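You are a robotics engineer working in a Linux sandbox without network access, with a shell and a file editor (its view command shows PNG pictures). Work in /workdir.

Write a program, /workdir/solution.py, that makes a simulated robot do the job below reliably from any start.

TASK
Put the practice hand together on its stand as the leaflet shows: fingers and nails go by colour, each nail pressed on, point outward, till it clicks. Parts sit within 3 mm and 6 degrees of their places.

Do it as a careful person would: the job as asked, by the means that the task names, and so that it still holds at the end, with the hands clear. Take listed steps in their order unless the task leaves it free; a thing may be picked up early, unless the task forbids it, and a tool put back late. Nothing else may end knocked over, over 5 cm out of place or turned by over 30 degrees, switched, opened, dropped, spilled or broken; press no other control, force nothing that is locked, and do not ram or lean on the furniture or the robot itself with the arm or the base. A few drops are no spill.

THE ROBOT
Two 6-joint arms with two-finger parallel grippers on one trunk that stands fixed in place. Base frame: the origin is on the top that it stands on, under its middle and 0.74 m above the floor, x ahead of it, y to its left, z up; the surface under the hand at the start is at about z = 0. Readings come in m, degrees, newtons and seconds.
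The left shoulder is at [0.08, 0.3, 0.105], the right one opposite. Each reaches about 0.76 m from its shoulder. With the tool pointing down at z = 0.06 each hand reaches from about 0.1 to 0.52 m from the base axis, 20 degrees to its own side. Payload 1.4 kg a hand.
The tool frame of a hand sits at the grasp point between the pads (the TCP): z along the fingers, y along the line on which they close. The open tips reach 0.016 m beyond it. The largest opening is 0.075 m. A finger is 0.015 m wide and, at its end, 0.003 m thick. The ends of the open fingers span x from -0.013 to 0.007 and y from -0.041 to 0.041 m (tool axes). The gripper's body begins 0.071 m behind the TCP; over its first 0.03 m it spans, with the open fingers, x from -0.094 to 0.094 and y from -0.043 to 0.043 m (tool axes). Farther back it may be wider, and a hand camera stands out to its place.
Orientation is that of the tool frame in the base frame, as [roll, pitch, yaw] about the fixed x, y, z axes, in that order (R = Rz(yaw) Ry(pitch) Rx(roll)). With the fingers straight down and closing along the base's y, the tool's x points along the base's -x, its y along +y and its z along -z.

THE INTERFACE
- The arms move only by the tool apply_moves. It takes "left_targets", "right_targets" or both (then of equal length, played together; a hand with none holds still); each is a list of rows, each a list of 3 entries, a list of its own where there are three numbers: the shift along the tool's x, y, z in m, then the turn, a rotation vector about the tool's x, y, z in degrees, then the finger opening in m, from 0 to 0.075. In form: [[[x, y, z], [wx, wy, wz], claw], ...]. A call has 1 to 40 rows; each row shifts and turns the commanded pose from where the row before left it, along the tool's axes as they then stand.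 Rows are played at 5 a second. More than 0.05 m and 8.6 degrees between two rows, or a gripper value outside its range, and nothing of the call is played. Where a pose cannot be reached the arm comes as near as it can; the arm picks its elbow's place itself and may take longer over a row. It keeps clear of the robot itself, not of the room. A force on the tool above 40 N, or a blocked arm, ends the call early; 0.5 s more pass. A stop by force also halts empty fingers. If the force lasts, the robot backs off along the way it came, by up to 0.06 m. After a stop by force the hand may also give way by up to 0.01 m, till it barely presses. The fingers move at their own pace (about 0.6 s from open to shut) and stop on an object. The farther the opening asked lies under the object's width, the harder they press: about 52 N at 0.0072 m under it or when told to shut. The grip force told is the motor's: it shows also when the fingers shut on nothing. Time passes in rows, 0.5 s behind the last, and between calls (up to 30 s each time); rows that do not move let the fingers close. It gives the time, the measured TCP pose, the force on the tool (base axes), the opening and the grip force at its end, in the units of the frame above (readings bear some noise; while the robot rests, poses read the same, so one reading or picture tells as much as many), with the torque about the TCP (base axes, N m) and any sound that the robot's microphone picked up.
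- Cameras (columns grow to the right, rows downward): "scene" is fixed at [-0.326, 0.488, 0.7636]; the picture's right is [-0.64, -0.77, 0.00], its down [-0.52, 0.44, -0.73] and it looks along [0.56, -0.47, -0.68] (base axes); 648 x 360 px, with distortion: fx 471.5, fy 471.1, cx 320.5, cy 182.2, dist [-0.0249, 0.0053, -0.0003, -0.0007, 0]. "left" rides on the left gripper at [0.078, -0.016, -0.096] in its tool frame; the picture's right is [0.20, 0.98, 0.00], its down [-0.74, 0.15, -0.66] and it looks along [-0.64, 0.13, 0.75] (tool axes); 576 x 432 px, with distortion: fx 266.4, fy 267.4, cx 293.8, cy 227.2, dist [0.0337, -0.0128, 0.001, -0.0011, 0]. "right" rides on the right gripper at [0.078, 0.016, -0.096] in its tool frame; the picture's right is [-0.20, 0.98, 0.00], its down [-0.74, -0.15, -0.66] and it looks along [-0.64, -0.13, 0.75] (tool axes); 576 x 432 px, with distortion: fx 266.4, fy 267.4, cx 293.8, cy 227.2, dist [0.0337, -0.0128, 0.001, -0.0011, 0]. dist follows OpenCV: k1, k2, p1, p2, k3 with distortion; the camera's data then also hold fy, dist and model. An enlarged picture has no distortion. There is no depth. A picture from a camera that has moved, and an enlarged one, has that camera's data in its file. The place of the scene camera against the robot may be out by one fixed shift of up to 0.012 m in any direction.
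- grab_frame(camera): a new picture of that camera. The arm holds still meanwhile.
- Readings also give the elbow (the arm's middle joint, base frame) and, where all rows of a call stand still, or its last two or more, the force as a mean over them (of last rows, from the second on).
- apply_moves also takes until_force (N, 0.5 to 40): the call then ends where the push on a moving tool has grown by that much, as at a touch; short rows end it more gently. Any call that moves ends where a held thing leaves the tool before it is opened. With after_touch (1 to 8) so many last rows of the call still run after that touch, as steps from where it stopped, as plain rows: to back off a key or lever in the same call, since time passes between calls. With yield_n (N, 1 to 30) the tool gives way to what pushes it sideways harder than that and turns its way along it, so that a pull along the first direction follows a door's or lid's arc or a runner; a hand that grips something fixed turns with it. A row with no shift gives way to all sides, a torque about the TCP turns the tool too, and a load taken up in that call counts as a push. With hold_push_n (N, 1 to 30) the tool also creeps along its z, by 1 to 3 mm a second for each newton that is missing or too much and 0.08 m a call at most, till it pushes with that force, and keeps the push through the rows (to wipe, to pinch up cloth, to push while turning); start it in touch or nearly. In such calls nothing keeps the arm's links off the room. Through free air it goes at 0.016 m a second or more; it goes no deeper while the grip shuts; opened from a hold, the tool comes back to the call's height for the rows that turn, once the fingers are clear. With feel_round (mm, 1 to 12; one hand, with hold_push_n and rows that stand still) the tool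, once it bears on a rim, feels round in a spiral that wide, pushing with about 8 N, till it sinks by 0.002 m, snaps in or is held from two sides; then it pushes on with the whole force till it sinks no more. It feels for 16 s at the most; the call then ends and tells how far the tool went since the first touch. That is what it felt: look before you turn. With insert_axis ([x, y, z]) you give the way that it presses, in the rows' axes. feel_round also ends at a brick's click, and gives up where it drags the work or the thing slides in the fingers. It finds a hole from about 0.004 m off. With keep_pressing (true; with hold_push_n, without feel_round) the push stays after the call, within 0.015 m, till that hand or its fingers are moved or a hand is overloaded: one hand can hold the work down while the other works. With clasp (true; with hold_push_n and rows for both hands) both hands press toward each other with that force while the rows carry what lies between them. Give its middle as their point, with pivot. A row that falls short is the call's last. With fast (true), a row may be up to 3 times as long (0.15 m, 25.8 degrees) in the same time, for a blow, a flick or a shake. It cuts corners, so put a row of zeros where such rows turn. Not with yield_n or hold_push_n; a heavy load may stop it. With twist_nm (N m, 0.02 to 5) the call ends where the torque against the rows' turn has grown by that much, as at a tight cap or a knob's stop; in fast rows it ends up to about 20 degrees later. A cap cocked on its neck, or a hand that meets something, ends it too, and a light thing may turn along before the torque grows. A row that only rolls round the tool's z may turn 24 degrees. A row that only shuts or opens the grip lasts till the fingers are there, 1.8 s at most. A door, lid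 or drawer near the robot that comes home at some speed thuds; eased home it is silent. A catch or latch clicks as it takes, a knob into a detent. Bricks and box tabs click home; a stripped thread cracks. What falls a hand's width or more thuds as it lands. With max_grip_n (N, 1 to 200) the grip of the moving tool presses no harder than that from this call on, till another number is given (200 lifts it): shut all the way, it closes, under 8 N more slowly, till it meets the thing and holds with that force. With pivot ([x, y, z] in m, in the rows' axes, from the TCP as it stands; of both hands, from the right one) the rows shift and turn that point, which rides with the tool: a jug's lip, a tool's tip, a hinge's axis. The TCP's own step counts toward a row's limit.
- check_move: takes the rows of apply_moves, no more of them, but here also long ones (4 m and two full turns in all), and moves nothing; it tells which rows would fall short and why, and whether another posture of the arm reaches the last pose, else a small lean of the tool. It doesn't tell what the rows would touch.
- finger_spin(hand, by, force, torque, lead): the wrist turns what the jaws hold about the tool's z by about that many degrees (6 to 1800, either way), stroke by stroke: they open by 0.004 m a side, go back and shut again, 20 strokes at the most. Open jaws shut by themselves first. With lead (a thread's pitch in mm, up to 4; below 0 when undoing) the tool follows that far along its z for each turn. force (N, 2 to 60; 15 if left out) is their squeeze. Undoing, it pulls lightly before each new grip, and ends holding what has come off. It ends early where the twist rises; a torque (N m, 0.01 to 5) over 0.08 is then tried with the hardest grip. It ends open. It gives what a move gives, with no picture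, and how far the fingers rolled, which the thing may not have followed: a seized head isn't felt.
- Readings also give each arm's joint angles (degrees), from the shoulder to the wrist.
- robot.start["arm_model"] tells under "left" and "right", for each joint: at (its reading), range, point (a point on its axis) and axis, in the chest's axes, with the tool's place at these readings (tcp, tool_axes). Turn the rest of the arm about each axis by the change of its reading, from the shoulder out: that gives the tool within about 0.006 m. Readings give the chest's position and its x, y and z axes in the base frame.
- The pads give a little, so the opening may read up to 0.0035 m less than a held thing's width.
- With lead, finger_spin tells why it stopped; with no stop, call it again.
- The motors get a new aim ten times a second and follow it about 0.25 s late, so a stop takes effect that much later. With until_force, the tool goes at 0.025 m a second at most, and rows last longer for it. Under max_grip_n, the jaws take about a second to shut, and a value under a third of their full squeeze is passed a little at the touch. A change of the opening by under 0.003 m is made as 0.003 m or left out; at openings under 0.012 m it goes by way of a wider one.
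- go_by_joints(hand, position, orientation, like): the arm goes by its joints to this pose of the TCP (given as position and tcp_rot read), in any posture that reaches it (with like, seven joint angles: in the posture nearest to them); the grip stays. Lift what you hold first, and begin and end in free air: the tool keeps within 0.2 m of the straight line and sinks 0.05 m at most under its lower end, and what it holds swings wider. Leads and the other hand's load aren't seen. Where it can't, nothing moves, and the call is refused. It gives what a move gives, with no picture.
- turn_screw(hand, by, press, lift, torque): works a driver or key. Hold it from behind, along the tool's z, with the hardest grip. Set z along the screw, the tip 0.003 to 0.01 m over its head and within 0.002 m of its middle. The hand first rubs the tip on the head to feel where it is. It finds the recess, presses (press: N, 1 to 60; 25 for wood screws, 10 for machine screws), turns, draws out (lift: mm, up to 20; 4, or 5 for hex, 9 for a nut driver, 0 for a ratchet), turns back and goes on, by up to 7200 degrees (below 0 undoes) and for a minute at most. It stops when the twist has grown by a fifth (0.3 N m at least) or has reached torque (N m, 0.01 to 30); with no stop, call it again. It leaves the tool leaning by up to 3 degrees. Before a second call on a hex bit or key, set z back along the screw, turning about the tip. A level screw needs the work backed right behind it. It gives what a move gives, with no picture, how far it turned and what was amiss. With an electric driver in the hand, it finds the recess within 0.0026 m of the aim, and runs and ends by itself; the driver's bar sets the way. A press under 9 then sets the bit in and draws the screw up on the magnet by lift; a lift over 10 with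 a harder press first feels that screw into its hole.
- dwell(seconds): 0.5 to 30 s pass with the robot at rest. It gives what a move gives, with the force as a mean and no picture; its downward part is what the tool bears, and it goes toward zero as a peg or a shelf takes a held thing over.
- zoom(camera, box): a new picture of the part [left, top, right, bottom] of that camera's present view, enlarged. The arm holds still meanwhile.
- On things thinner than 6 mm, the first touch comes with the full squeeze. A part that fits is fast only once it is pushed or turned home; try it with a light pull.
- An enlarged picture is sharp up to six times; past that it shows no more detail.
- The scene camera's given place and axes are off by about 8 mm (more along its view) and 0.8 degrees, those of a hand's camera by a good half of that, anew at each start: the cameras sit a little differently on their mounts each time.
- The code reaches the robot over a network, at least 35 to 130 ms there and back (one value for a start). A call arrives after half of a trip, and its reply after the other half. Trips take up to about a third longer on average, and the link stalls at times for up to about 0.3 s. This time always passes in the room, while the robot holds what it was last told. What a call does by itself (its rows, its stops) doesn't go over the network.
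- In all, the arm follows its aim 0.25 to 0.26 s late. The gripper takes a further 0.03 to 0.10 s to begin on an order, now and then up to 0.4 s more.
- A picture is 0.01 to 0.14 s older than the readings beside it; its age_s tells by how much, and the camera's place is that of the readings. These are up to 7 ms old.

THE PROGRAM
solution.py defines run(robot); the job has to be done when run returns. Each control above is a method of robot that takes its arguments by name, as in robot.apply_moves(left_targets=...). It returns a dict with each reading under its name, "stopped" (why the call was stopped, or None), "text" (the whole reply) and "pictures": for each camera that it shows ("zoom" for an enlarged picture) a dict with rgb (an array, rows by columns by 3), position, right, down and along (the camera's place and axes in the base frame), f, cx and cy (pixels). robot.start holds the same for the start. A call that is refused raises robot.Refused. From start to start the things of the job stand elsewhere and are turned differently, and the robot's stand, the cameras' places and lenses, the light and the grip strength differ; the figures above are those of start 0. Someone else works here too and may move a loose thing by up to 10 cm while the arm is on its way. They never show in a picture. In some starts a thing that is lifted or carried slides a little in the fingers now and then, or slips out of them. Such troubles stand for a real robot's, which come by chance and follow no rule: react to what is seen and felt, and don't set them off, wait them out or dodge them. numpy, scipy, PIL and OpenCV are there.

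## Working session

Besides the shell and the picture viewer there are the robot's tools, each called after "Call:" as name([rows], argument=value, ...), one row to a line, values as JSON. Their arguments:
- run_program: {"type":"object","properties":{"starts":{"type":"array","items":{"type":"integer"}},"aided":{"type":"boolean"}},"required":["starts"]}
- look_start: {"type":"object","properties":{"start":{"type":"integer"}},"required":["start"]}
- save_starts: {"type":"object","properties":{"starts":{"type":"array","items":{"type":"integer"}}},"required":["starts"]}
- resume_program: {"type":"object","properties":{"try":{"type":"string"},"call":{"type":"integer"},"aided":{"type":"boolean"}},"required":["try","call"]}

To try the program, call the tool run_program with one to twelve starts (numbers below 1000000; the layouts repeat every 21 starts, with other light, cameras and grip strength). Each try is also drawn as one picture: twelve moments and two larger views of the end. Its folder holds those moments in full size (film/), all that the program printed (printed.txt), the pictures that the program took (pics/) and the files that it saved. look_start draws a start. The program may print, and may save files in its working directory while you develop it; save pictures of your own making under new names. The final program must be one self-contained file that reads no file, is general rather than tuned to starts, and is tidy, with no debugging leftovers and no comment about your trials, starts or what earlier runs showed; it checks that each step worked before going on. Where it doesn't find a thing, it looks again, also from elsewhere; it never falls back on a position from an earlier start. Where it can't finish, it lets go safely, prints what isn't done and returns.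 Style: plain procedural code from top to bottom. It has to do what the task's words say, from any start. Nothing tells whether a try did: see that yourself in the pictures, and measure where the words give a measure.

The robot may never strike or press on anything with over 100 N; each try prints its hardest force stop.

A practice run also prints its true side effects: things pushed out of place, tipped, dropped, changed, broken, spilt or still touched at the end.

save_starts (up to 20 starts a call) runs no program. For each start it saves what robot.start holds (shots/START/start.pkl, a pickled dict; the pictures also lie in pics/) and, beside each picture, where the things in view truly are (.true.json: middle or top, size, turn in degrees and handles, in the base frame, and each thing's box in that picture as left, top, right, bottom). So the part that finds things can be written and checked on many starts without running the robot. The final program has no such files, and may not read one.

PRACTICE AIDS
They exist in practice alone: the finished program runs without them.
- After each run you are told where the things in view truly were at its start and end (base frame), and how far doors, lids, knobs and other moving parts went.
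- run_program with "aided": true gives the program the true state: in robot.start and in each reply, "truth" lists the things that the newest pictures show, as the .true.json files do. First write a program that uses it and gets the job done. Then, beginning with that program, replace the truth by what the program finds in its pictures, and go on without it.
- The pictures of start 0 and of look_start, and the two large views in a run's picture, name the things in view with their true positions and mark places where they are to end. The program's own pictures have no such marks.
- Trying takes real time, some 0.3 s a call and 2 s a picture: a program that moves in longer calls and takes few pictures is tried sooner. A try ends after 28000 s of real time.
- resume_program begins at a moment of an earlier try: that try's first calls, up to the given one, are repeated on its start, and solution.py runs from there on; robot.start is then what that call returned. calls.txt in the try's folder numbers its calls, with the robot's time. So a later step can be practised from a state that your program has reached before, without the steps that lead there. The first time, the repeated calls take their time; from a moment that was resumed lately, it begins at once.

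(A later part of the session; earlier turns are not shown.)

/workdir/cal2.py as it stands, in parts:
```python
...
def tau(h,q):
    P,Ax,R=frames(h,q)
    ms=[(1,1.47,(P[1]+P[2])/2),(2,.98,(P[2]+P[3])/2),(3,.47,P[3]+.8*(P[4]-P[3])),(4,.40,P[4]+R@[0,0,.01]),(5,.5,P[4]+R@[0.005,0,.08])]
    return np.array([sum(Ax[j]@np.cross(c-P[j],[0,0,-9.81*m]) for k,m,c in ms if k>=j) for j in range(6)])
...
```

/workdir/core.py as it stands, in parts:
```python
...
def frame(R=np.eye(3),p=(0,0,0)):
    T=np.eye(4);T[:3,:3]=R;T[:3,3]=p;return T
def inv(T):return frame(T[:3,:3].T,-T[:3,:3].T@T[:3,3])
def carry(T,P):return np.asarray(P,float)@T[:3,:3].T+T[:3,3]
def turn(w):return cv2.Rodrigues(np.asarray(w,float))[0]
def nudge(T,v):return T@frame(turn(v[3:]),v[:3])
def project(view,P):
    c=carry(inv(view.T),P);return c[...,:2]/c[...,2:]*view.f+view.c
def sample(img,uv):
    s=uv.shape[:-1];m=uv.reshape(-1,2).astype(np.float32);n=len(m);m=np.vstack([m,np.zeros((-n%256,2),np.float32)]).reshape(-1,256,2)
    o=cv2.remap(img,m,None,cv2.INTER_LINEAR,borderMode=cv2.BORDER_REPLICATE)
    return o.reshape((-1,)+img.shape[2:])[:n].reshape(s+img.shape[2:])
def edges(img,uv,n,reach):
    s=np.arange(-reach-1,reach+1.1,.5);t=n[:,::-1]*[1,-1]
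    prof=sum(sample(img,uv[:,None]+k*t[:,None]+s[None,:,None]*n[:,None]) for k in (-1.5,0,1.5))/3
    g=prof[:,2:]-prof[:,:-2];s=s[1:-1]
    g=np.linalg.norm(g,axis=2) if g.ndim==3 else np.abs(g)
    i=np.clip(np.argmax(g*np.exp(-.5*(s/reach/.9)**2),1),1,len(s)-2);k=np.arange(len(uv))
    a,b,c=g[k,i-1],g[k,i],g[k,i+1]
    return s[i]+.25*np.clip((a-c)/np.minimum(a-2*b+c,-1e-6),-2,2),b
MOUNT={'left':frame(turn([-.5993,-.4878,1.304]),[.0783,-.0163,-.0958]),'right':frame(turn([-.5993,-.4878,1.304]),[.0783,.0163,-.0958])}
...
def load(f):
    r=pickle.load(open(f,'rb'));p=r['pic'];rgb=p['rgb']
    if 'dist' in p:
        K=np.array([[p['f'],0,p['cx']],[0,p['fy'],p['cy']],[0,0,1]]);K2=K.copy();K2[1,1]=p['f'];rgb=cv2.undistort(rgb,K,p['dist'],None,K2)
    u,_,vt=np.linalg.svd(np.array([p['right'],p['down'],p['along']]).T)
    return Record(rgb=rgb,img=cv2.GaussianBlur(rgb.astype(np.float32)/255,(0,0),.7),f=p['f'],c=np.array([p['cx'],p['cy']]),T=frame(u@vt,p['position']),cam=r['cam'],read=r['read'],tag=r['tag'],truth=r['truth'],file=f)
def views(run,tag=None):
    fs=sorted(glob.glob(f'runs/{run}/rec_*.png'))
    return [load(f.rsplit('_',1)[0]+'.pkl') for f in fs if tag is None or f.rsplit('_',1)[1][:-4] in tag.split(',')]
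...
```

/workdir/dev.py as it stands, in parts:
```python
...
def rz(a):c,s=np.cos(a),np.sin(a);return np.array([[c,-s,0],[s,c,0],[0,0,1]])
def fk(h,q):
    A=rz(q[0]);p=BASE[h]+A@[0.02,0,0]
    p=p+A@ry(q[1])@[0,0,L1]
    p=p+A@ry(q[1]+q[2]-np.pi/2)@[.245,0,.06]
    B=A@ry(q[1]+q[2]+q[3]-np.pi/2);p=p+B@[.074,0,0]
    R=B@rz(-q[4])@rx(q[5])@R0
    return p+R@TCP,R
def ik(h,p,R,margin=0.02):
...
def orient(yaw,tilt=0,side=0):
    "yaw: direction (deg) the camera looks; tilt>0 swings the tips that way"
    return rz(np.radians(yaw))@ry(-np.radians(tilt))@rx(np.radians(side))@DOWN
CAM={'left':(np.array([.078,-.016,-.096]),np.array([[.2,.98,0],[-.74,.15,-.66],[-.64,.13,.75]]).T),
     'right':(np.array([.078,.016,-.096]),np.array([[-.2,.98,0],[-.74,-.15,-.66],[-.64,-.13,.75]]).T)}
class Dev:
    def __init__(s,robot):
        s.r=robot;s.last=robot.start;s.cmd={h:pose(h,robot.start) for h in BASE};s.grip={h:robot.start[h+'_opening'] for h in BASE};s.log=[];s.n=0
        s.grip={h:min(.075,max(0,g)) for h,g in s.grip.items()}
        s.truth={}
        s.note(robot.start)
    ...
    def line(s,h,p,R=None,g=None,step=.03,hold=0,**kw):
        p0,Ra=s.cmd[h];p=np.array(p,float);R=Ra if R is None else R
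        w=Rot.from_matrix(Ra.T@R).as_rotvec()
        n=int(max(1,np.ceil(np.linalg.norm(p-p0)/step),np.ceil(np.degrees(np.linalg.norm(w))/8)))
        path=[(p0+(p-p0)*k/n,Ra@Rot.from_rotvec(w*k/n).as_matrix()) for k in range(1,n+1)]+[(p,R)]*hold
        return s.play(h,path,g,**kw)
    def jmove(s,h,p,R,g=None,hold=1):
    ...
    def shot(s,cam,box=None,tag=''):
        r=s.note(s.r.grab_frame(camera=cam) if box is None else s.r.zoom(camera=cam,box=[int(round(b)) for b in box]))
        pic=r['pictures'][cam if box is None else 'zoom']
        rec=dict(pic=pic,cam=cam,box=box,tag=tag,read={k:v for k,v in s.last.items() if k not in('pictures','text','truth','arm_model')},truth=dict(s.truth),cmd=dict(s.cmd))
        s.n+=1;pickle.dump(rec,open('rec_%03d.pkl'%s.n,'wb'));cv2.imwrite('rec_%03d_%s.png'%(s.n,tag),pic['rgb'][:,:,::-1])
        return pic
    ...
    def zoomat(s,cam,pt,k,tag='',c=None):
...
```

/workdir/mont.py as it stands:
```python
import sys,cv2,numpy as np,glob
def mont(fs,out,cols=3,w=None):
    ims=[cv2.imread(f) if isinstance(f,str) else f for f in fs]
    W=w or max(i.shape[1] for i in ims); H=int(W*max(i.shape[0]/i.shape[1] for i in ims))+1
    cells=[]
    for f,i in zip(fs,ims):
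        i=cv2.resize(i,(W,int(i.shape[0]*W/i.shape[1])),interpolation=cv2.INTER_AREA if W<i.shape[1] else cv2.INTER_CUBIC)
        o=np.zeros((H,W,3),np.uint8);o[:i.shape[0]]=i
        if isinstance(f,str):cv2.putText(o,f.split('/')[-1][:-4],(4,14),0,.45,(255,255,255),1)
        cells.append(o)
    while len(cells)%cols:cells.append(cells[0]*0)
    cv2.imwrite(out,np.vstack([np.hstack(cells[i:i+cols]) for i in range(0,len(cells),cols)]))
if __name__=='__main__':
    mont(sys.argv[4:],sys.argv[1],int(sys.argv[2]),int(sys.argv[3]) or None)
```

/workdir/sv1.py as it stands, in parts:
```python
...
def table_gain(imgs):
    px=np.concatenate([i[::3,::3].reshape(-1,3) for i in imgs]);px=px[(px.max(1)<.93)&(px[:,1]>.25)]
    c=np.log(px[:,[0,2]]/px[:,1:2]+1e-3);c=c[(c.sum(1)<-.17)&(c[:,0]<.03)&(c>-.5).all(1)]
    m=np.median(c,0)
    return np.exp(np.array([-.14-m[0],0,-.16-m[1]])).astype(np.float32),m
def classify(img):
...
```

```bash
cd /workdir && cat > solution.py <<'EOF'
import sys,os; sys.path.insert(0,'/workdir')
from dev import *
import sv1
def run(robot):
    d=Dev(robot);S=int(os.getcwd().split('start')[-1])
    def jq(h,q,g=None,hold=1):
        q=np.radians(np.array(q,float))
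        if h=='left':q[[0,4,5]]*=-1
        return d.jmove(h,*fk(h,q),g,hold=hold)
    for h in ('left','right'):jq(h,[0,-25,105,80,0,0])
    d.shot('scene',None,'scene')
    T={k:np.array(v['centre']) for k,v in d.truth.items()}
    def tips(h):
        for g in (.075,.04,.016,0,.075):
            d.line(h,d.cmd[h][0],None,g,hold=4)
            if g!=.075 or not d.log:d.shot(h,[150,120,440,337],'tips');d.log=[1]
        d.log=[]
    def go(h,p,yaw,tilt,dist,up):
        R=orient(yaw,tilt);Rc=R@CAM[h][1]
        C=np.array(p)-dist*Rc@[0,-np.sin(np.radians(up)),np.cos(np.radians(up))];P=C-R@CAM[h][0];q=ik(h,P,R)
        if q is None or q[2]>2.27 or P[2]<.05 or C[2]<.075 or P[0]>.49:return False
        d.jmove(h,P,R,hold=2);return True
    def nail(h,c,vs):
        p=T[c+' almond nail'];n=0
        for yaw,tilt,dist,up in vs:
            if not go(h,p,yaw,tilt,dist,up):continue
            pic=d.shot(h,None,'full');M=sv1.classify(pic['rgb'].astype(np.float32)/255)[c]
            k,lab,st,ce=cv2.connectedComponentsWithStats(M.astype(np.uint8));ce=ce[1:][st[1:,4]>60]
            if not len(ce):continue
            u=np.array([294,227-266*np.tan(np.radians(up))]);u=ce[np.argmin(np.linalg.norm(ce-u,axis=1))];u=np.clip(u,[56,42],[520,390])
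            d.shot(h,[u[0]-56,u[1]-42,u[0]+56,u[1]+42],'n'+c);n+=1
        print(c,n)
    low=[(y,t,dd,up) for y in range(-150,151,30) for t,dd,up in((0,.17,22),(35,.19,22),(-20,.17,22))]
    if S==20:
        h='left';tips(h)
        for yaw,tilt in ((-100,0),(-60,0),(-20,0),(20,0),(-50,-20),(-110,-20),(-50,15),(-90,15),(-20,15)):
            if go(h,T['hand stand'],yaw,tilt,.28,22):d.shot(h,None,'stand');d.zoomat(h,T['hand stand']+[.045,0,0],3,'pins')
        for yaw in range(-120,121,40):
          for tilt in (-15,10):
            if go(h,T['practice palm'],yaw,tilt,.19,22):d.zoomat(h,T['practice palm'],1.7,'palm')
        jq(h,[0,-25,105,80,0,0]);h='right';tips(h)
        for n in [k for k in T if 'ball' in k]:
            for yaw in range(-150,151,50):
              for tilt in (-15,15):
                if go(h,T[n],yaw,tilt,.17,22):d.zoomat(h,T[n],2.5,'f'+n.split()[0])
    if S==1:
        tips('left');nail('left','green',low[::1]);nail('left','red',low[1::3])
    if S==18:
        tips('right');nail('right','red',low)
        for yaw,tilt in ((-60,0),(0,0),(60,0),(0,-20),(0,20)):
            if go('right',T['tip holder'],yaw,tilt,.24,22):d.shot('right',None,'holder')
EOF
```

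```text
(no output)
```

Call:
run_program(starts=[20,1,18], aided=true)

```text
start 20: the program ran to its end; ended at 131 s after 109 calls; force stops 0; side effects: none; picture: runs/012_start20/film.png
truly, at the start (base frame, m): hand stand middle [0.323, -0.007, 0.015], turned 90.0 degrees; practice palm middle [0.327, 0.226, 0.011], turned 9.0 degrees; red ball thumb middle [0.429, -0.23, 0.008], turned 6.0 degrees; yellow ball finger middle [0.132, -0.167, 0.008], turned 166.0 degrees; green ball finger middle [0.207, -0.424, 0.008], turned -59.0 degrees; blue ball finger middle [0.126, -0.044, 0.008], turned 177.0 degrees; purple ball finger middle [0.224, -0.272, 0.008], turned 109.0 degrees; red almond nail middle [0.281, -0.179, 0.006], turned 110.0 degrees; yellow almond nail middle [0.209, -0.341, 0.006], turned 135.0 degrees; green almond nail middle [0.348, -0.144, 0.006], turned -30.0 degrees; blue almond nail middle [0.24, -0.191, 0.006], turned -75.0 degrees; purple almond nail middle [0.287, -0.246, 0.006], turned 22.0 degrees; tip holder middle [0.35, -0.272, 0.01], turned 90.0 degrees; leaflet middle [0.6, -0.039, 0.133], turned -91.0 degrees; tall glass middle [0.69, -0.549, 0.075], turned -90.0 degrees; art brush middle [0.697, -0.568, 0.126], turned -72.0 degrees
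truly, at the end (base frame, m): hand stand middle [0.323, -0.007, 0.015], turned 90.0 degrees; practice palm middle [0.327, 0.226, 0.011], turned 9.0 degrees; red ball thumb middle [0.429, -0.23, 0.008], turned 6.0 degrees; yellow ball finger middle [0.132, -0.167, 0.008], turned 166.0 degrees; blue ball finger middle [0.126, -0.044, 0.008], turned 177.0 degrees; purple ball finger middle [0.224, -0.272, 0.008], turned 109.0 degrees; red almond nail middle [0.281, -0.179, 0.006], turned 110.0 degrees; green almond nail middle [0.348, -0.144, 0.006], turned -30.0 degrees; blue almond nail middle [0.24, -0.191, 0.006], turned -75.0 degrees; purple almond nail middle [0.287, -0.246, 0.006], turned 22.0 degrees; tip holder middle [0.35, -0.272, 0.01], turned 90.0 degrees

start 1: the program ran to its end; ended at 69 s after 84 calls; force stops 0; side effects: none; picture: runs/012_start1/film.png
truly, at the start (base frame, m): hand stand middle [0.508, -0.066, 0.015], turned 9.0 degrees; practice palm middle [0.712, 0.081, 0.011], turned -6.0 degrees; red ball thumb middle [0.04, 0.122, 0.008], turned -101.0 degrees; yellow ball finger middle [0.3, 0.124, 0.008], turned 8.0 degrees; green ball finger middle [0.092, -0.014, 0.008], turned -22.0 degrees; blue ball finger middle [0.352, 0.148, 0.008], turned 15.0 degrees; purple ball finger middle [0.226, 0.085, 0.008], turned 3.0 degrees; red almond nail middle [0.336, 0.011, 0.006], turned -155.0 degrees; yellow almond nail middle [0.176, 0.032, 0.006], turned 51.0 degrees; green almond nail middle [0.377, 0.07, 0.006], turned 52.0 degrees; blue almond nail middle [0.277, -0.236, 0.006], turned 4.0 degrees; purple almond nail middle [0.203, -0.147, 0.006], turned 79.0 degrees; leaflet middle [0.58, -0.344, 0.133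], turned 175.0 degrees; tip holder middle [0.245, -0.047, 0.01], turned 0.0 degrees
truly, at the end (base frame, m): hand stand middle [0.508, -0.066, 0.015], turned 9.0 degrees; practice palm middle [0.712, 0.081, 0.011], turned -6.0 degrees; red ball thumb middle [0.04, 0.122, 0.008], turned -101.0 degrees; yellow ball finger middle [0.3, 0.124, 0.008], turned 8.0 degrees; green ball finger middle [0.092, -0.014, 0.008], turned -22.0 degrees; blue ball finger middle [0.352, 0.148, 0.008], turned 15.0 degrees; purple ball finger middle [0.226, 0.085, 0.008], turned 3.0 degrees; red almond nail middle [0.336, 0.011, 0.006], turned -155.0 degrees; yellow almond nail middle [0.176, 0.032, 0.006], turned 51.0 degrees; green almond nail middle [0.377, 0.07, 0.006], turned 52.0 degrees; blue almond nail middle [0.277, -0.236, 0.006], turned 4.0 degrees; purple almond nail middle [0.203, -0.147, 0.006], turned 79.0 degrees; tip holder middle [0.245, -0.047, 0.01], turned 0.0 degrees; art brush middle [-0.035, -0.405, 0.125], turned -85.0 degrees; art brush middle [-0.045, -0.412, 0.126], turned -82.0 degrees; art brush middle [-0.062, -0.407, 0.126], turned -130.0 degrees
green 18
red 6

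start 18: the program ran to its end; ended at 73 s after 80 calls; force stops 0; side effects: none; picture: runs/012_start18/film.png
truly, at the start (base frame, m): hand stand middle [0.318, -0.087, 0.015], turned 89.0 degrees; practice palm middle [0.252, 0.239, 0.011], turned -69.0 degrees; red ball thumb middle [0.071, -0.464, 0.008], turned -111.0 degrees; yellow ball finger middle [0.256, -0.292, 0.008], turned 108.0 degrees; green ball finger middle [0.225, -0.578, 0.008], turned 163.0 degrees; blue ball finger middle [0.151, -0.243, 0.008], turned 83.0 degrees; purple ball finger middle [0.241, -0.365, 0.008], turned -144.0 degrees; red almond nail middle [0.343, -0.309, 0.02], turned 90.0 degrees; yellow almond nail middle [0.278, -0.516, 0.006], turned 35.0 degrees; green almond nail middle [0.423, -0.256, 0.006], turned 153.0 degrees; blue almond nail middle [0.467, -0.333, 0.006], turned -179.0 degrees; purple almond nail middle [0.434, -0.434, 0.006], turned -117.0 degrees; tip holder middle [0.347, -0.355, 0.01], turned 90.0 degrees; leaflet middle [0.589, -0.052, 0.133], turned -85.0 degrees
truly, at the end (base frame, m): hand stand middle [0.318, -0.087, 0.015], turned 89.0 degrees; practice palm middle [0.252, 0.239, 0.011], turned -69.0 degrees; red ball thumb middle [0.071, -0.464, 0.008], turned -111.0 degrees; yellow ball finger middle [0.256, -0.292, 0.008], turned 108.0 degrees; green ball finger middle [0.225, -0.578, 0.008], turned 163.0 degrees; blue ball finger middle [0.151, -0.243, 0.008], turned 83.0 degrees; purple ball finger middle [0.241, -0.365, 0.008], turned -144.0 degrees; red almond nail middle [0.343, -0.309, 0.02], turned 90.0 degrees; yellow almond nail middle [0.278, -0.516, 0.006], turned 35.0 degrees; green almond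 nail middle [0.423, -0.256, 0.006], turned 153.0 degrees; blue almond nail middle [0.467, -0.333, 0.006], turned -179.0 degrees; purple almond nail middle [0.434, -0.434, 0.006], turned -117.0 degrees; tip holder middle [0.347, -0.355, 0.01], turned 90.0 degrees; leaflet middle [0.589, -0.052, 0.133], turned -85.0 degrees
red 20
```

```bash
cd /workdir && python3 mont.py v/a.png 6 280 runs/012_start1/rec_*_ngreen.png runs/012_start1/rec_*_nred.png && python3 mont.py v/b.png 6 280 runs/012_start18/rec_*_nred.png runs/012_start18/rec_*_holder.png && python3 mont.py v/c.png 4 400 runs/012_start20/rec_*_stand.png runs/012_start20/rec_*_pins.png; ls runs/012_start20/*.png | sed 's/.*_//' | sort | uniq -c
```

```text
      8 fblue.png
      6 fgreen.png
      3 fpurple.png
      8 fred.png
      3 fyellow.png
     11 palm.png
      3 pins.png
      1 scene.png
      3 stand.png
      1 start20/film.png
      8 tips.png
```

View /workdir/v/a.png

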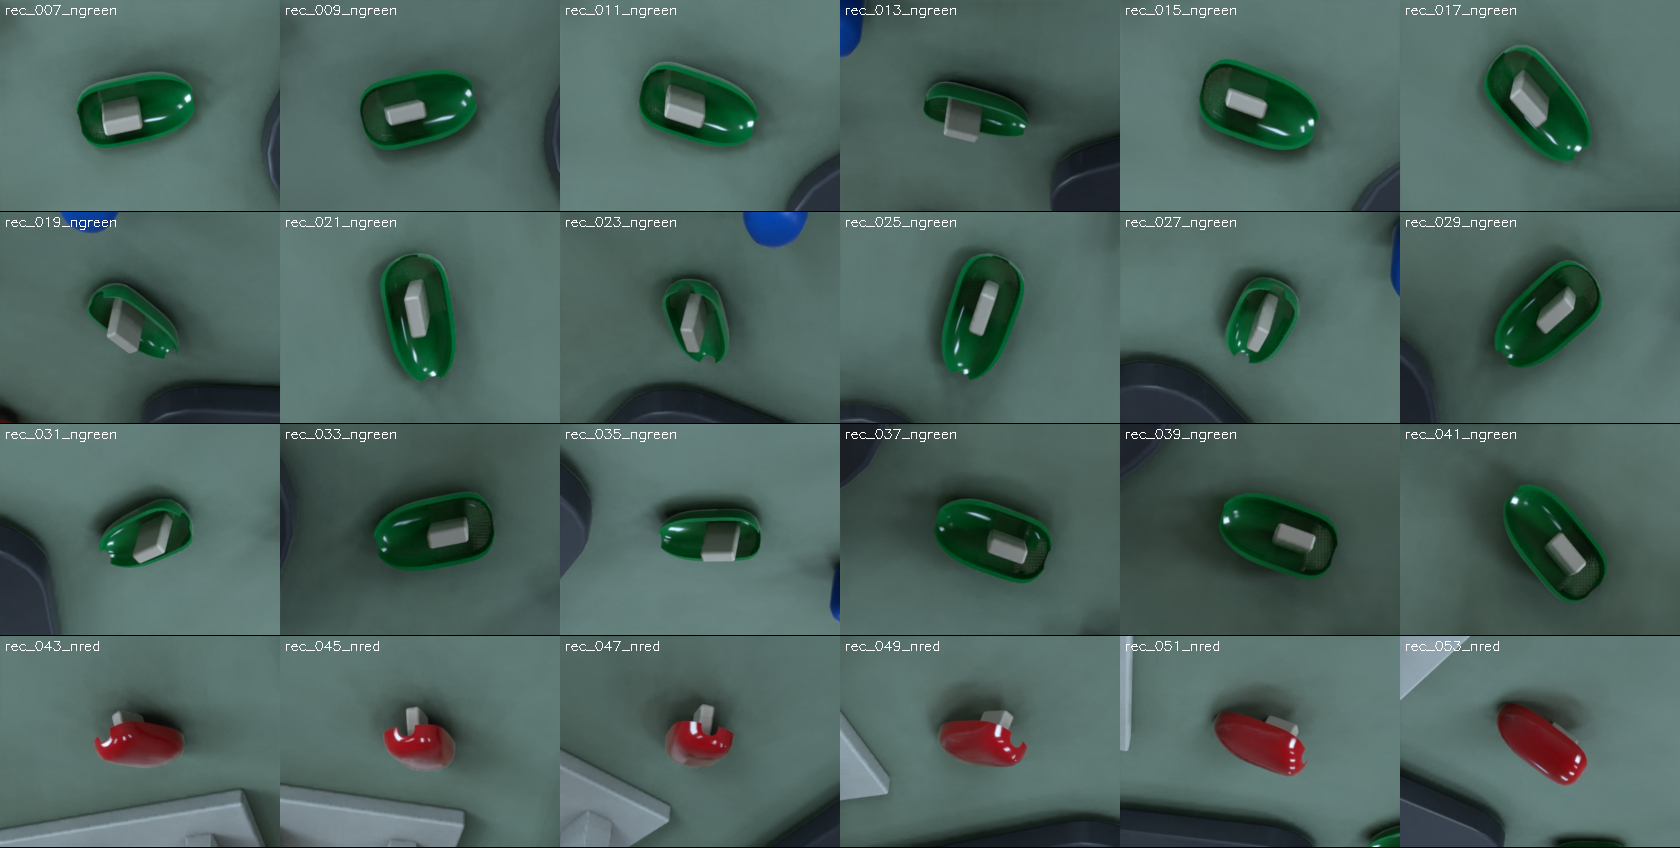

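View /workdir/v/b.png

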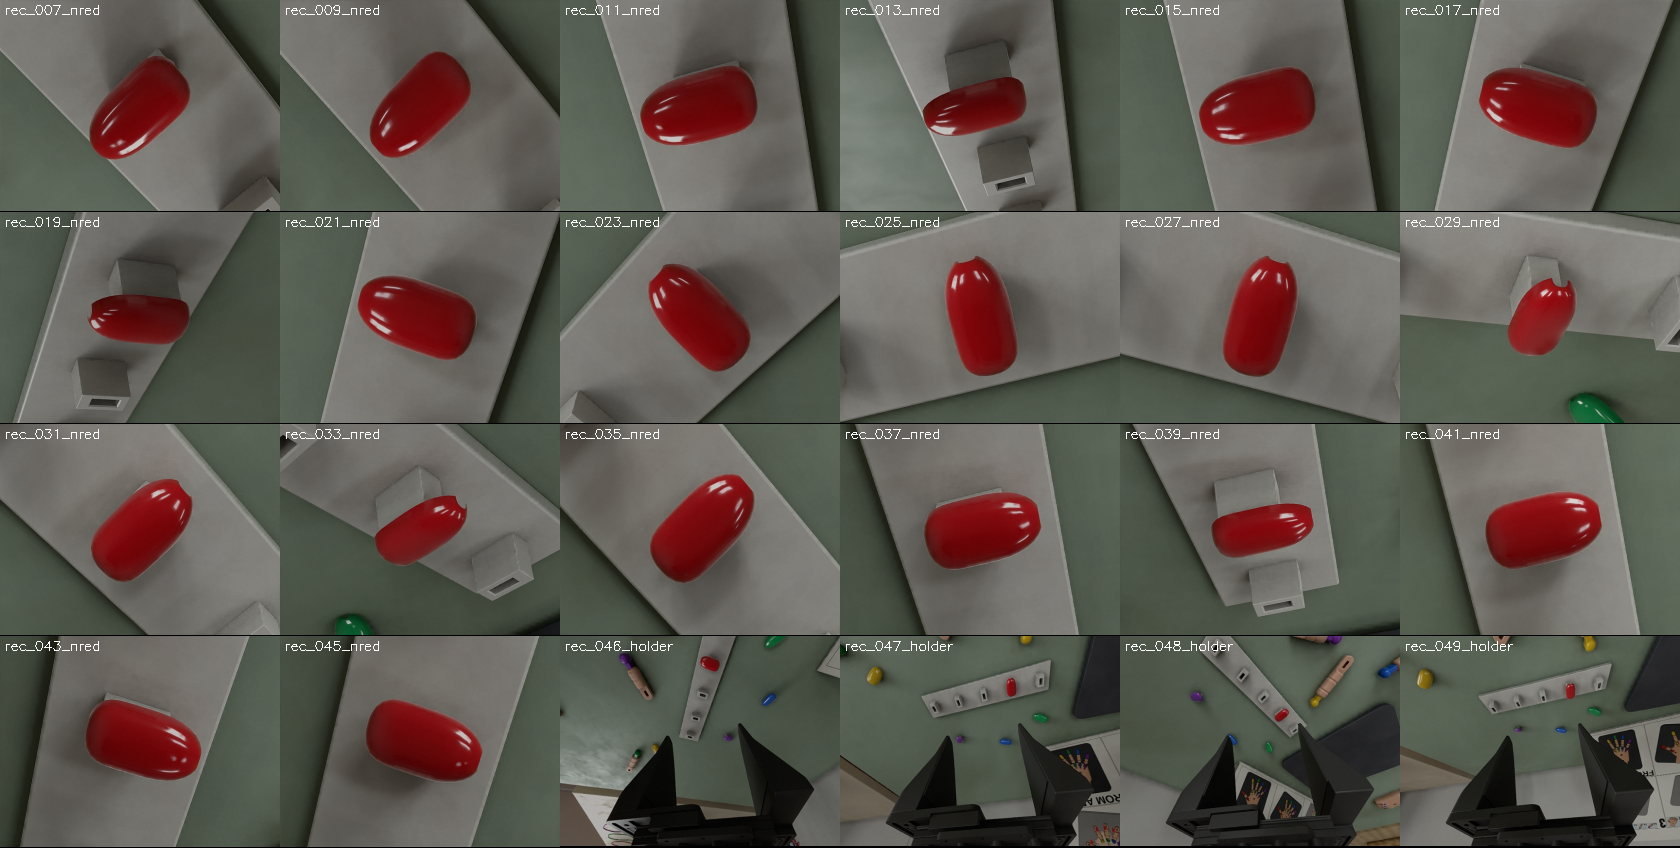

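View /workdir/v/c.png

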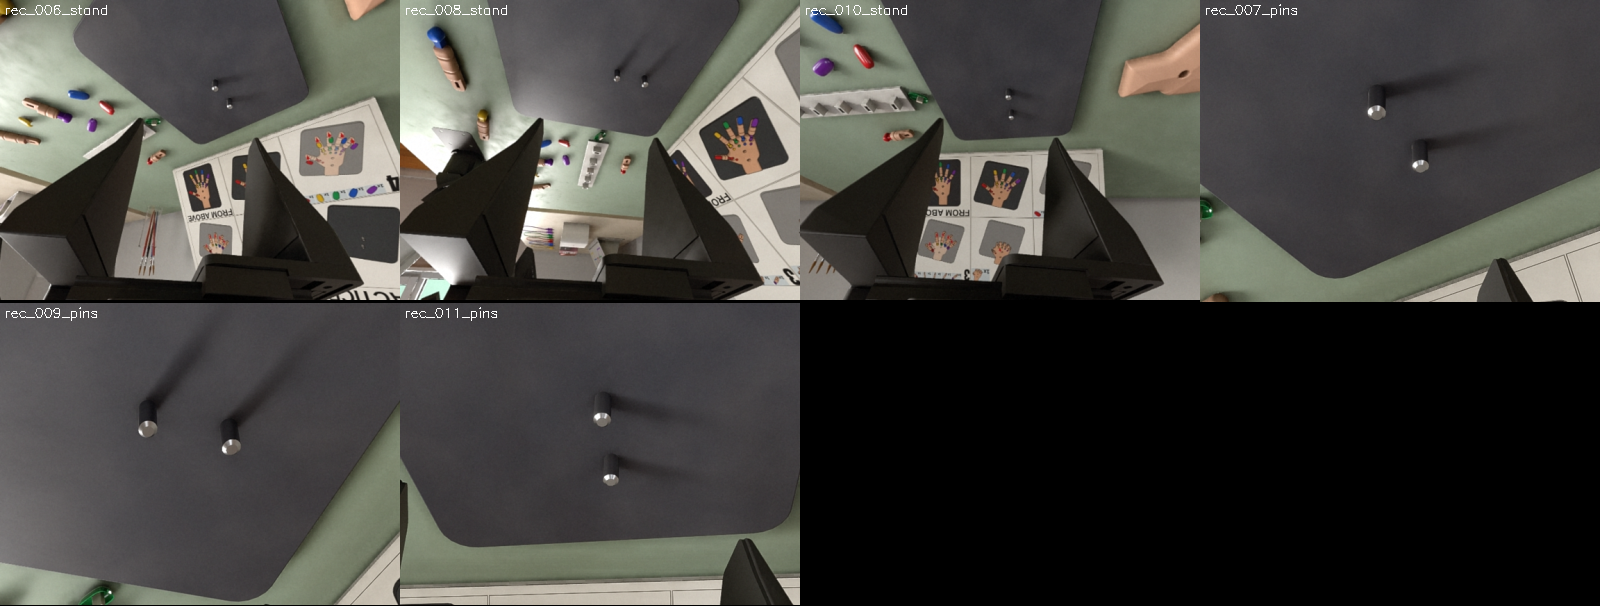

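```bash
mkdir -p /workdir/src && cd /workdir && cat > lab.py <<'EOF'
"offline helpers for building the part models from saved pictures"
from core import *
import dev,sv1
from cal2 import tau
from mont import mont
K=np.radians([0,.16,.08,.7,.4,0]);BL=np.radians([0,-.3,.18,0,.07,.35])*0
J=np.array([(7.77,15.38,-34),(7.48,10.52,-22),(7.24,7.13,-13.25),(6.93,5.52,-3),(7.07,2.33,13.96),(6.0,0,14.47),(-5.2,-0.19,13.74),(-26.9,0.54,-11),(-48.35,2.11,-35)])/1e3
N=[5,4,4,8,2,4,7,7]
def jaw(o):
    P=[];D=[]
    for s in (-1,1):
        V=J*[1,s,1]+[0,s*o/2,0]
        for a,b,n in zip(V,V[1:],N):
            P+= [a+(b-a)*(k+.5)/n for k in range(n)];D+=[(b-a)/np.linalg.norm(b-a)]*n
    return np.array(P),np.array(D)
def use(o,hand):
    seg=np.tile(np.repeat(range(8),N),2);s=np.repeat([-1,1],sum(N));cy=MOUNT[hand][1,3]
    return (seg<5)|((o>.03)&(s*(s*o/2-cy)>.012))
def pn(v,P,D):
    uv=project(v,P);t=project(v,P+D*1e-4)-uv;t/=np.linalg.norm(t,axis=1)[:,None];return uv,t[:,::-1]*[1,-1]
def mount(run,h):
    V=[v for v in views(run,'tips') if v.cam==h]
    if not V:return MOUNT[h]
    G=np.stack(np.meshgrid(*[np.arange(-.016,.0161,.0012)]*3),-1).reshape(-1,3);sc=0
    for v in V:
        v.o=v.read[h+'_opening'];v.img=np.sqrt(v.img)
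        v.T=MOUNT[h];P,D=jaw(v.o);k=use(v.o,h);P,D=P[k][::2],D[k][::2];uv,n=pn(v,P,D)
        b=cv2.GaussianBlur(v.img.mean(2),(0,0),2.5);gr=np.dstack([cv2.Sobel(b,-1,1,0),cv2.Sobel(b,-1,0,1)])
        s=sample(gr,project(v,P[None]-G[:,None]));sc=sc+np.minimum(np.abs((s*n).sum(-1)),.15).sum(1)
    m=np.r_[G[np.argmax(sc)],0,0,0];M=MOUNT[h]
    def cam(m):return frame(M[:3,:3]@turn(m[3:]),M[:3,3]+m[:3])
    for reach in (8,5,3,2):
        obs=[]
        for v in V:
            v.T=cam(m);P,D=jaw(v.o);uv,n=pn(v,P,D);d,w=edges(v.img,uv,n,reach);k=use(v.o,h)&(w>.015)&(uv>3).all(1)&(uv<[572,428]).all(1);obs.append((v,P[k],(uv+n*d[:,None])[k],n[k]))
        def res(m):
            o=[]
            for v,P,e,n in obs:v.T=cam(m);o.append(((project(v,P)-e)*n).sum(1))
            return np.r_[np.concatenate(o),m/.012]
        m=least_squares(res,m,loss='soft_l1',f_scale=.5).x
    return cam(m)
def prep(run,tag):
    V=views(run,tag);h=V[0].cam;M=mount(run,h)
    for v in V:
        Tt=v.T@inv(MOUNT[h]);v.q=dev.ik(h,Tt[:3,3],Tt[:3,:3],-1);v.tau=tau(h,v.q);v.M=M
    return V
SL=np.radians([.15,.05,.05,.12,.12,.3]);SO=np.radians([.7,1.5,1.5,1.5,1.3,2]);SM=np.array([.001]*3+[.005]*3)
def setcam(v,arm,loc=0):
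    p,R=dev.fk(v.cam,v.q+arm[:6]*SO+K*v.tau+loc*SL);v.T=nudge(frame(R,p)@v.M,arm[6:]*SM);return v
def gn(f,x,it=8,eps=1e-4,lam=1e-6):
    for i in range(it):
        r=f(x);Jm=np.array([(f(x+eps*e)-r)/eps for e in np.eye(len(x))]).T
        w=1/np.sqrt(1+(r/2)**2);x=x-np.linalg.solve(Jm.T@(Jm*w[:,None])+lam*np.eye(len(x)),Jm.T@(r*w))
    return x
def truthpose(o):return frame(dev.rz(np.radians(o['yaw'])),[o['centre'][0],o['centre'][1],0])
def ortho(v,T,z,box,res=.0002):
    xs=np.arange(box[0],box[1],res);ys=np.arange(box[3],box[2],-res);X,Y=np.meshgrid(xs,ys)
    u=project(v,carry(T,np.dstack([X,Y,X*0+z]))).astype(np.float32)
    return cv2.remap(v.rgb,u,None,cv2.INTER_CUBIC)[:,:,::-1].copy()
def grid(im,box,res=.0002,step=.01):
    for x in np.arange(np.ceil(box[0]/step),box[1]/step)*step:
        u=int(round((x-box[0])/res));o=im.copy();cv2.line(o,(u,0),(u,len(im)),(255,255,255),1);im=cv2.addWeighted(im,.7,o,.3,0);cv2.putText(im,'%g'%round(x*1e3,1),(u+1,10),0,.35,(0,255,255),1)
    for y in np.arange(np.ceil(box[2]/step),box[3]/step)*step:
        u=int(round((box[3]-y)/res));o=im.copy();cv2.line(o,(0,u),(im.shape[1],u),(255,255,255),1);im=cv2.addWeighted(im,.7,o,.3,0);cv2.putText(im,'%g'%round(y*1e3,1),(1,u-1),0,.35,(0,255,255),1)
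    return im
EOF
cat > m_palm.py <<'EOF'
from lab import *
V=prep('012_start20','palm');T0=truthpose(V[0].truth['practice palm'])
gain,_=sv1.table_gain([v.img for v in V])
for v in V:
    cl=sv1.classify(v.img*gain);v.d={}
    for i,c in enumerate(sv1.HUE):
        m=cl[c]
        if c=='red':H,S,_=cv2.split(cv2.cvtColor(v.img*gain,cv2.COLOR_RGB2HSV));m=m&(S>.65)
        m=cv2.morphologyEx(m.astype(np.uint8),cv2.MORPH_OPEN,np.ones((3,3)))
        cs=[k for k in cv2.findContours(m,0,1)[0] if 80<cv2.contourArea(k)<900]
        cs=[k for k in cs if cv2.dilate(cv2.drawContours(m*0,[k],0,1,-1),np.ones((13,13)))[cl['skin']].sum()>200]
        if cs:
            k=cv2.convexHull(max(cs,key=cv2.contourArea));M=cv2.moments(k);v.d[i]=np.array([M['m10'],M['m01']])/M['m00']
X=np.zeros((5,3))
for i in range(5):
    A=0;b=0
    for v in V:
        if i in v.d:
            setcam(v,np.zeros(12));r=v.T[:3,:3]@np.r_[(v.d[i]-v.c)/v.f,1];r/=np.linalg.norm(r);M=np.eye(3)-np.outer(r,r);A=A+M;b=b+M@v.T[:3,3]
    X[i]=np.linalg.solve(A,b)
def f(x):
    o=[x[15:]]
    for k,v in enumerate(V):
        setcam(v,x[15:27],x[27+6*k:33+6*k])
        o+=[(project(v,x[3*i:3*i+3]/1e3)-u)/.4 for i,u in v.d.items()]
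    return np.concatenate(o)
x=gn(f,np.r_[X.ravel()*1e3,np.zeros(12+6*len(V))]);r=f(x)
print(np.degrees(x[15:21]*SO).round(1),x[21:27].round(1),'loc',x[27:].reshape(-1,6).std(0),'res',np.median(np.abs(r[len(x)-15:]))*.4,[len(v.d) for v in V])
X=x[:15].reshape(5,3)/1e3;print(carry(inv(T0),X)*1e3)
pickle.dump((V,X,T0),open('v/palm.pkl','wb'))
box=(-.06,.06,-.085,.085);z=X[:,2].mean()
mont([grid(ortho(v,T0,z,box),box) for v in V[2:9:2]],'v/a.png',4,450)
EOF
python3 m_palm.py
```

```text
[ 0.   0.4 -0.3 -0.1 -0.3 -0.7] [-1.   1.6  0.7  0.2 -0.4  0.2] loc [0.5088 0.2953 0.28   0.606  0.2314 0.3681] res 0.17315139535531188 [3, 5, 5, 5, 5, 5, 5, 5, 5, 5, 5]
[[-28.0034   3.5874  18.2133]
 [-20.6633  46.9447  18.5016]
 [ -2.2827  51.7751  19.6913]
 [ 15.6272  48.9184  19.0691]
 [ 31.3694  39.2248  16.8986]]
```

View /workdir/v/a.png

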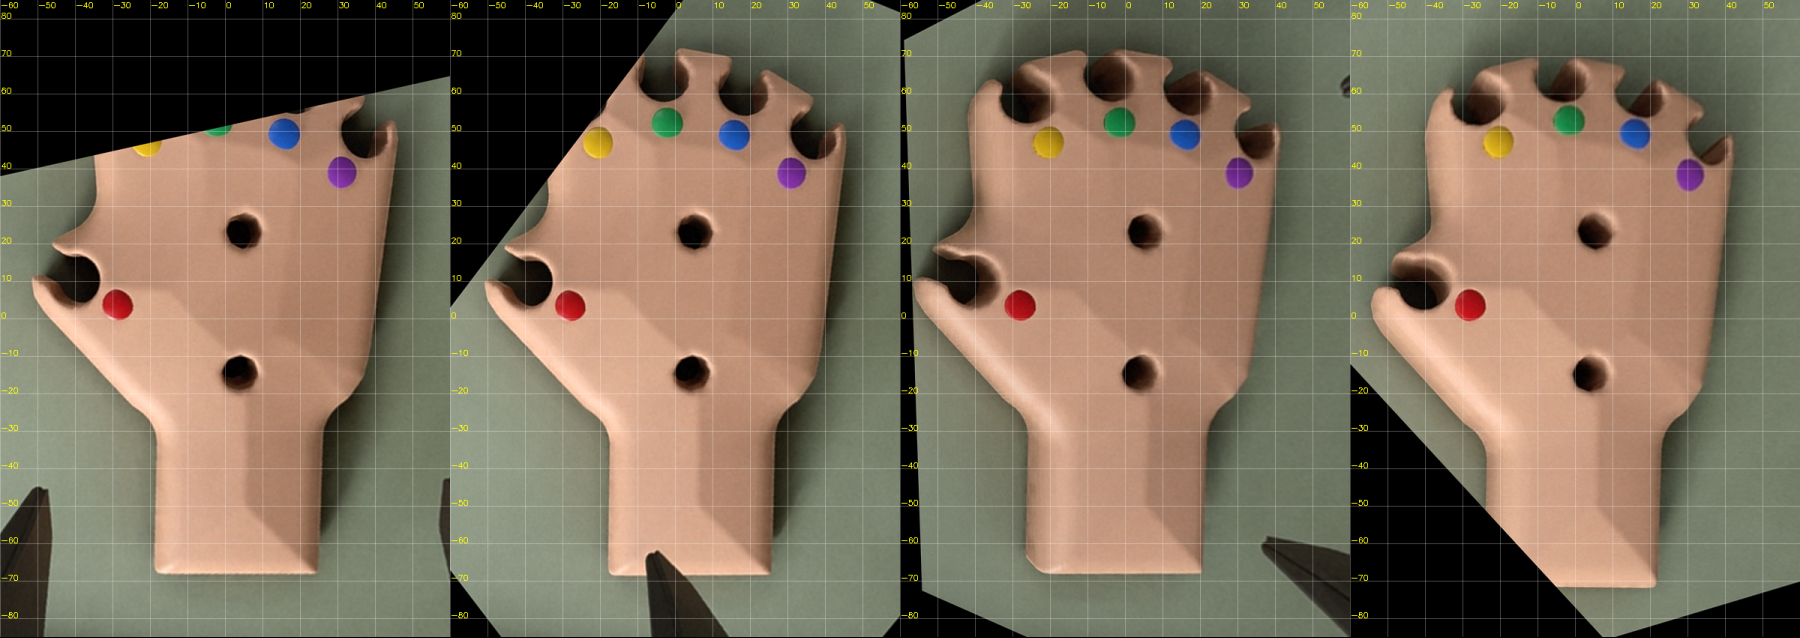

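```bash
cd /workdir && ls runs/009_start20/*.png | sed 's/.*_//' | sort | uniq -c; cat > m_palm.py <<'EOF'
from lab import *
from scipy.sparse import lil_matrix
V=prep('012_start20','palm');T0=truthpose(V[0].truth['practice palm']);M=V[0].M
W=[v for v in views('009_start20') if v.tag.startswith('palm')]
for v in W:
    Tt=v.T@inv(MOUNT['left']);v.q=dev.ik('left',Tt[:3,3],Tt[:3,:3],-1);v.tau=tau('left',v.q);v.M=M
V+=W
gain,_=sv1.table_gain([v.img for v in V])
for v in V:
    cl=sv1.classify(v.img*gain);v.d={}
    for i,c in enumerate(sv1.HUE):
        m=cl[c]
        if c=='red':H,S,_=cv2.split(cv2.cvtColor(v.img*gain,cv2.COLOR_RGB2HSV));m=m&(S>.65)
        m=cv2.morphologyEx(m.astype(np.uint8),cv2.MORPH_OPEN,np.ones((3,3)))
        cs=[k for k in cv2.findContours(m,0,1)[0] if 60<cv2.contourArea(k)<1500]
        cs=[k for k in cs if cv2.dilate(cv2.drawContours(m*0,[k],0,1,-1),np.ones((13,13)))[cl['skin']].sum()>200]
        if cs:
            k=cv2.convexHull(max(cs,key=cv2.contourArea));M=cv2.moments(k);v.d[i]=np.array([M['m10'],M['m01']])/M['m00']
X=carry(T0,np.array([[-28,3.6,19],[-20.7,47,19],[-2.3,51.8,20],[15.6,49,19],[31.4,39,18]])*1.05e-3)
def f(x):
    o=[x[15:]]
    for k,v in enumerate(V):
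        setcam(v,x[15:27],x[27+6*k:33+6*k])
        o+=[(project(v,x[3*i:3*i+3]/1e3)-u)/.4 for i,u in v.d.items()]
    return np.concatenate(o)
x=gn(f,np.r_[X.ravel()*1e3,np.zeros(12+6*len(V))],it=14);r=f(x)
print(np.degrees(x[15:21]*SO).round(1),x[21:27].round(1),'loc',x[27:].reshape(-1,6).std(0),'res',np.median(np.abs(r[len(x)-15:]))*.4,[len(v.d) for v in V])
X=x[:15].reshape(5,3)/1e3;print(carry(inv(T0),X)*1e3)
pickle.dump((V[:11],X,T0),open('v/palm.pkl','wb'))
box=(-.06,.06,-.085,.085);z=X[:,2].mean()
mont([grid(ortho(v,T0,z,box),box) for v in V[4:10:2]],'v/a.png',3,600)
EOF
time python3 m_palm.py
```

```text
     44 palm.png
     12 palmrep.png
      1 start20/film.png
     44 wide.png
[-0.  -2.3  1.5 -1.8 -0.3 -1.6] [-0.4  1.7  0.3  1.   0.3  0.4] loc [0.6259 0.3889 0.5742 0.5822 0.3561 0.5937] res 0.10514641080619924 [3, 5, 5, 5, 5, 5, 5, 5, 5, 5, 5, 5, 5, 5, 4, 5, 5, 5, 5, 5, 5, 5, 5, 5, 5, 5, 5, 4, 5, 5, 5, 5, 5, 5, 5, 5, 5, 5, 5, 5, 5, 5, 5, 1, 5, 5, 5, 5, 5, 5, 5, 5, 5, 5, 5, 5, 4, 5, 5, 5, 5, 5, 5, 5, 5, 5, 5]
[[-25.7895   1.5945  20.6094]
 [-19.0852  45.4037  20.2333]
 [ -0.7641  50.6829  22.1797]
 [ 17.3322  47.9896  22.2337]
 [ 33.3555  38.396   21.0499]]
real	0m37.579s
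user	0m39.018s
sys	0m0.347s
```

View /workdir/v/a.png

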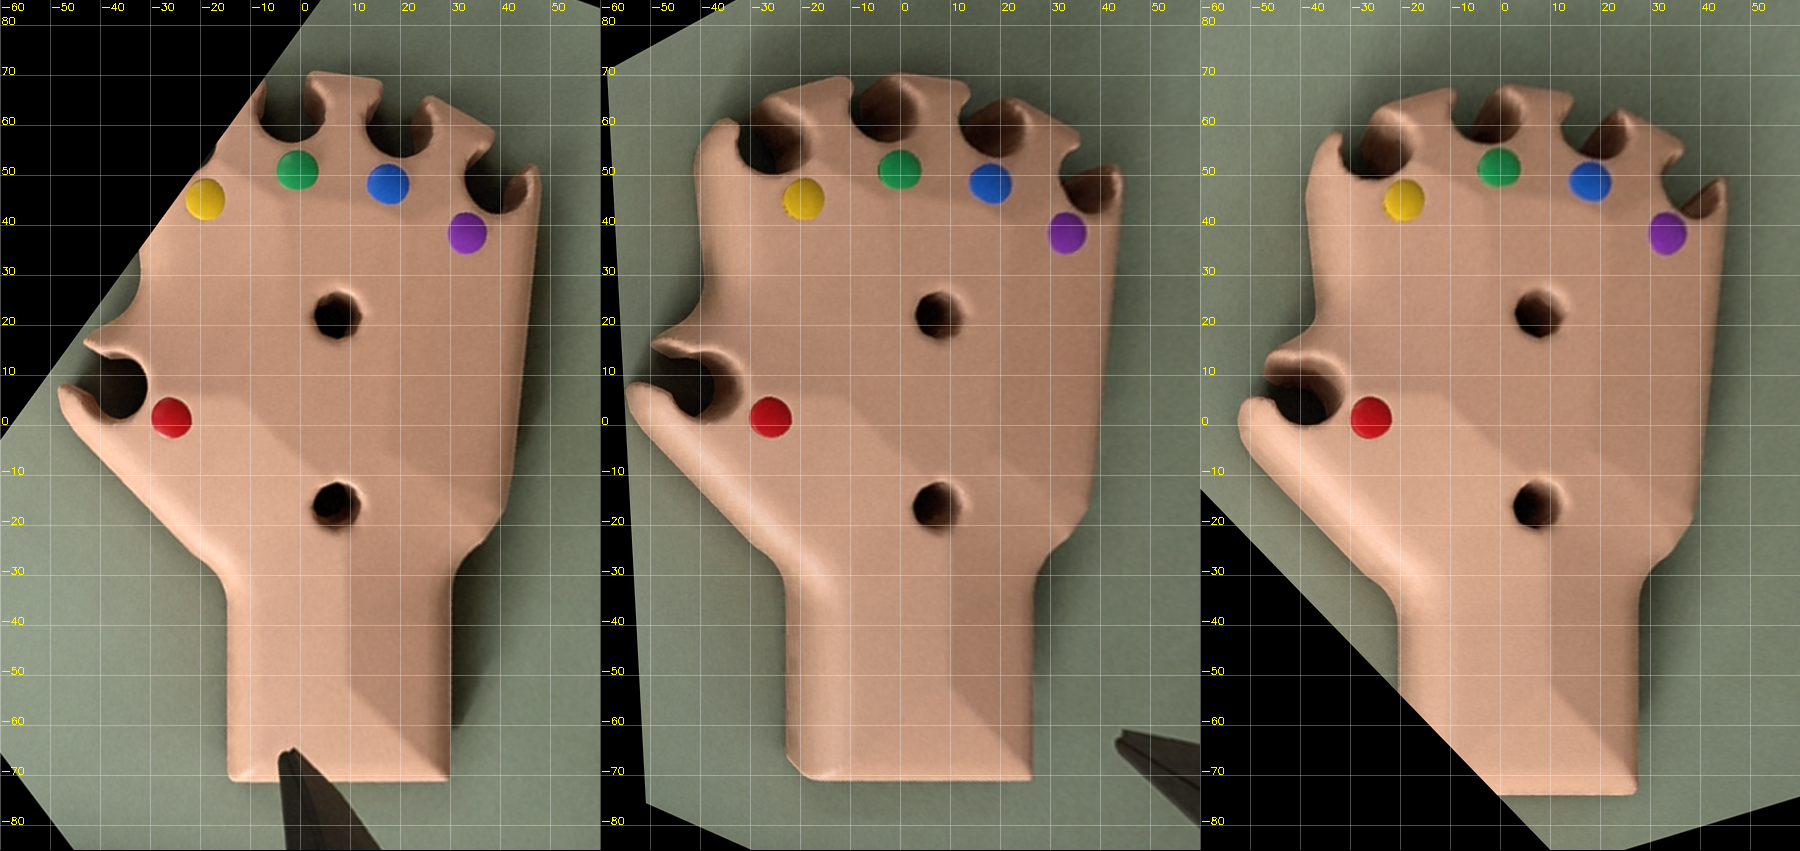

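```bash
cd /workdir && cat > m_palm2.py <<'EOF'
from lab import *
V,X,T0=pickle.load(open('v/palm.pkl','rb'))
def circle(c,r,n=24):
    a=np.arange(n)*2*np.pi/n;return c+r*np.c_[np.cos(a),np.sin(a),a*0],np.c_[-np.sin(a),np.cos(a),a*0]
def fitcircle(c,r,keep=None,fixz=False):
    x=np.r_[c,r]
    for reach in (4,3,2,2):
        obs=[]
        for v in V:
            P,D=circle(x[:3]/1e3,x[3]/1e3);uv,n=pn(v,carry(T0,P),D@T0[:3,:3].T);d,w=edges(v.img,uv,n,reach)
            k=(w>.04)&(uv>5).all(1)&(uv<[570,426]).all(1)
            if keep is not None:k&=keep(P,carry(inv(T0),v.T[:3,3]))
            obs.append((v,k,uv+n*d[:,None],n))
        f=lambda x:np.concatenate([(((project(v,carry(T0,circle(x[:3]/1e3,x[3]/1e3)[0]))-e)*n).sum(1))[k]/.3 for v,k,e,n in obs])
        x=gn(f,x,4,1e-3)
    return x,np.median(np.abs(f(x)))*.3
for p in carry(inv(T0),X)*1e3:print('dot',*fitcircle(p,4.1))
for p in ([7.3,-16.3,21],[7.3,21.8,21]):print('hole',*fitcircle(np.array(p),4.6))
for p in ([-37.3,7.3,18],[-24.3,56.3,18],[-1.7,63,19],[19.7,60,19],[39,48.7,18]):
    p=np.array(p)
    print('sock',*fitcircle(p,6.5,lambda P,C:((P-p/1e3)[:,:2]@(C[:2]-p[:2]/1e3)>0)&((P-p/1e3)[:,:2]@(p[:2]-[5,-10])<.1)))
for v in V:print((carry(inv(T0),v.T[:3,3])*1e3).round(0),end=' ')
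box=(-.055,.052,-.005,.078)
mont([grid(ortho(V[i],T0,.0195,box,.00012),box,.00012,.005) for i in (4,5,8,9)],'v/a.png',2,890)
EOF
python3 m_palm2.py
```

```text
dot [-25.8842   1.592   21.0233   4.0431] 0.461975958742613
dot [-19.075   45.4218  20.7467   4.0971] 0.3566633403739795
dot [-0.691  50.7607 22.5366  4.0468] 0.3434552499973561
dot [17.3187 47.9805 22.5594  4.0804] 0.3272200844934135
dot [33.4154 38.5222 21.1651  4.0141] 0.3239847834798044
hole [  7.1248 -16.1717  21.7233   4.7061] 0.46747357580849447
hole [ 7.2586 21.9674 21.9795  4.6554] 0.37647879866062545
sock [-38.0169   8.0248  18.1685   7.0681] 0.3967202302864861
sock [-24.386   58.5568  18.2605   7.5262] 0.25830018879966554
sock [-1.7287 64.5388 19.5184  7.3706] 0.13017105003568014
sock [20.4264 61.493  19.6495  7.3656] 0.2401610498409135
sock [40.7874 50.2649 19.1944  7.3815] 0.2392830165960787
[-10.  11. 190.] [ 40.  72. 171.] [-13.   9. 191.] [-13.  83. 173.] [-13.   1. 190.] [-64.  55. 171.] [-86.   3. 171.] [ -4. -10. 189.] [-66. -49. 172.] [  4.  -8. 192.] [-20. -78. 172.] 
```

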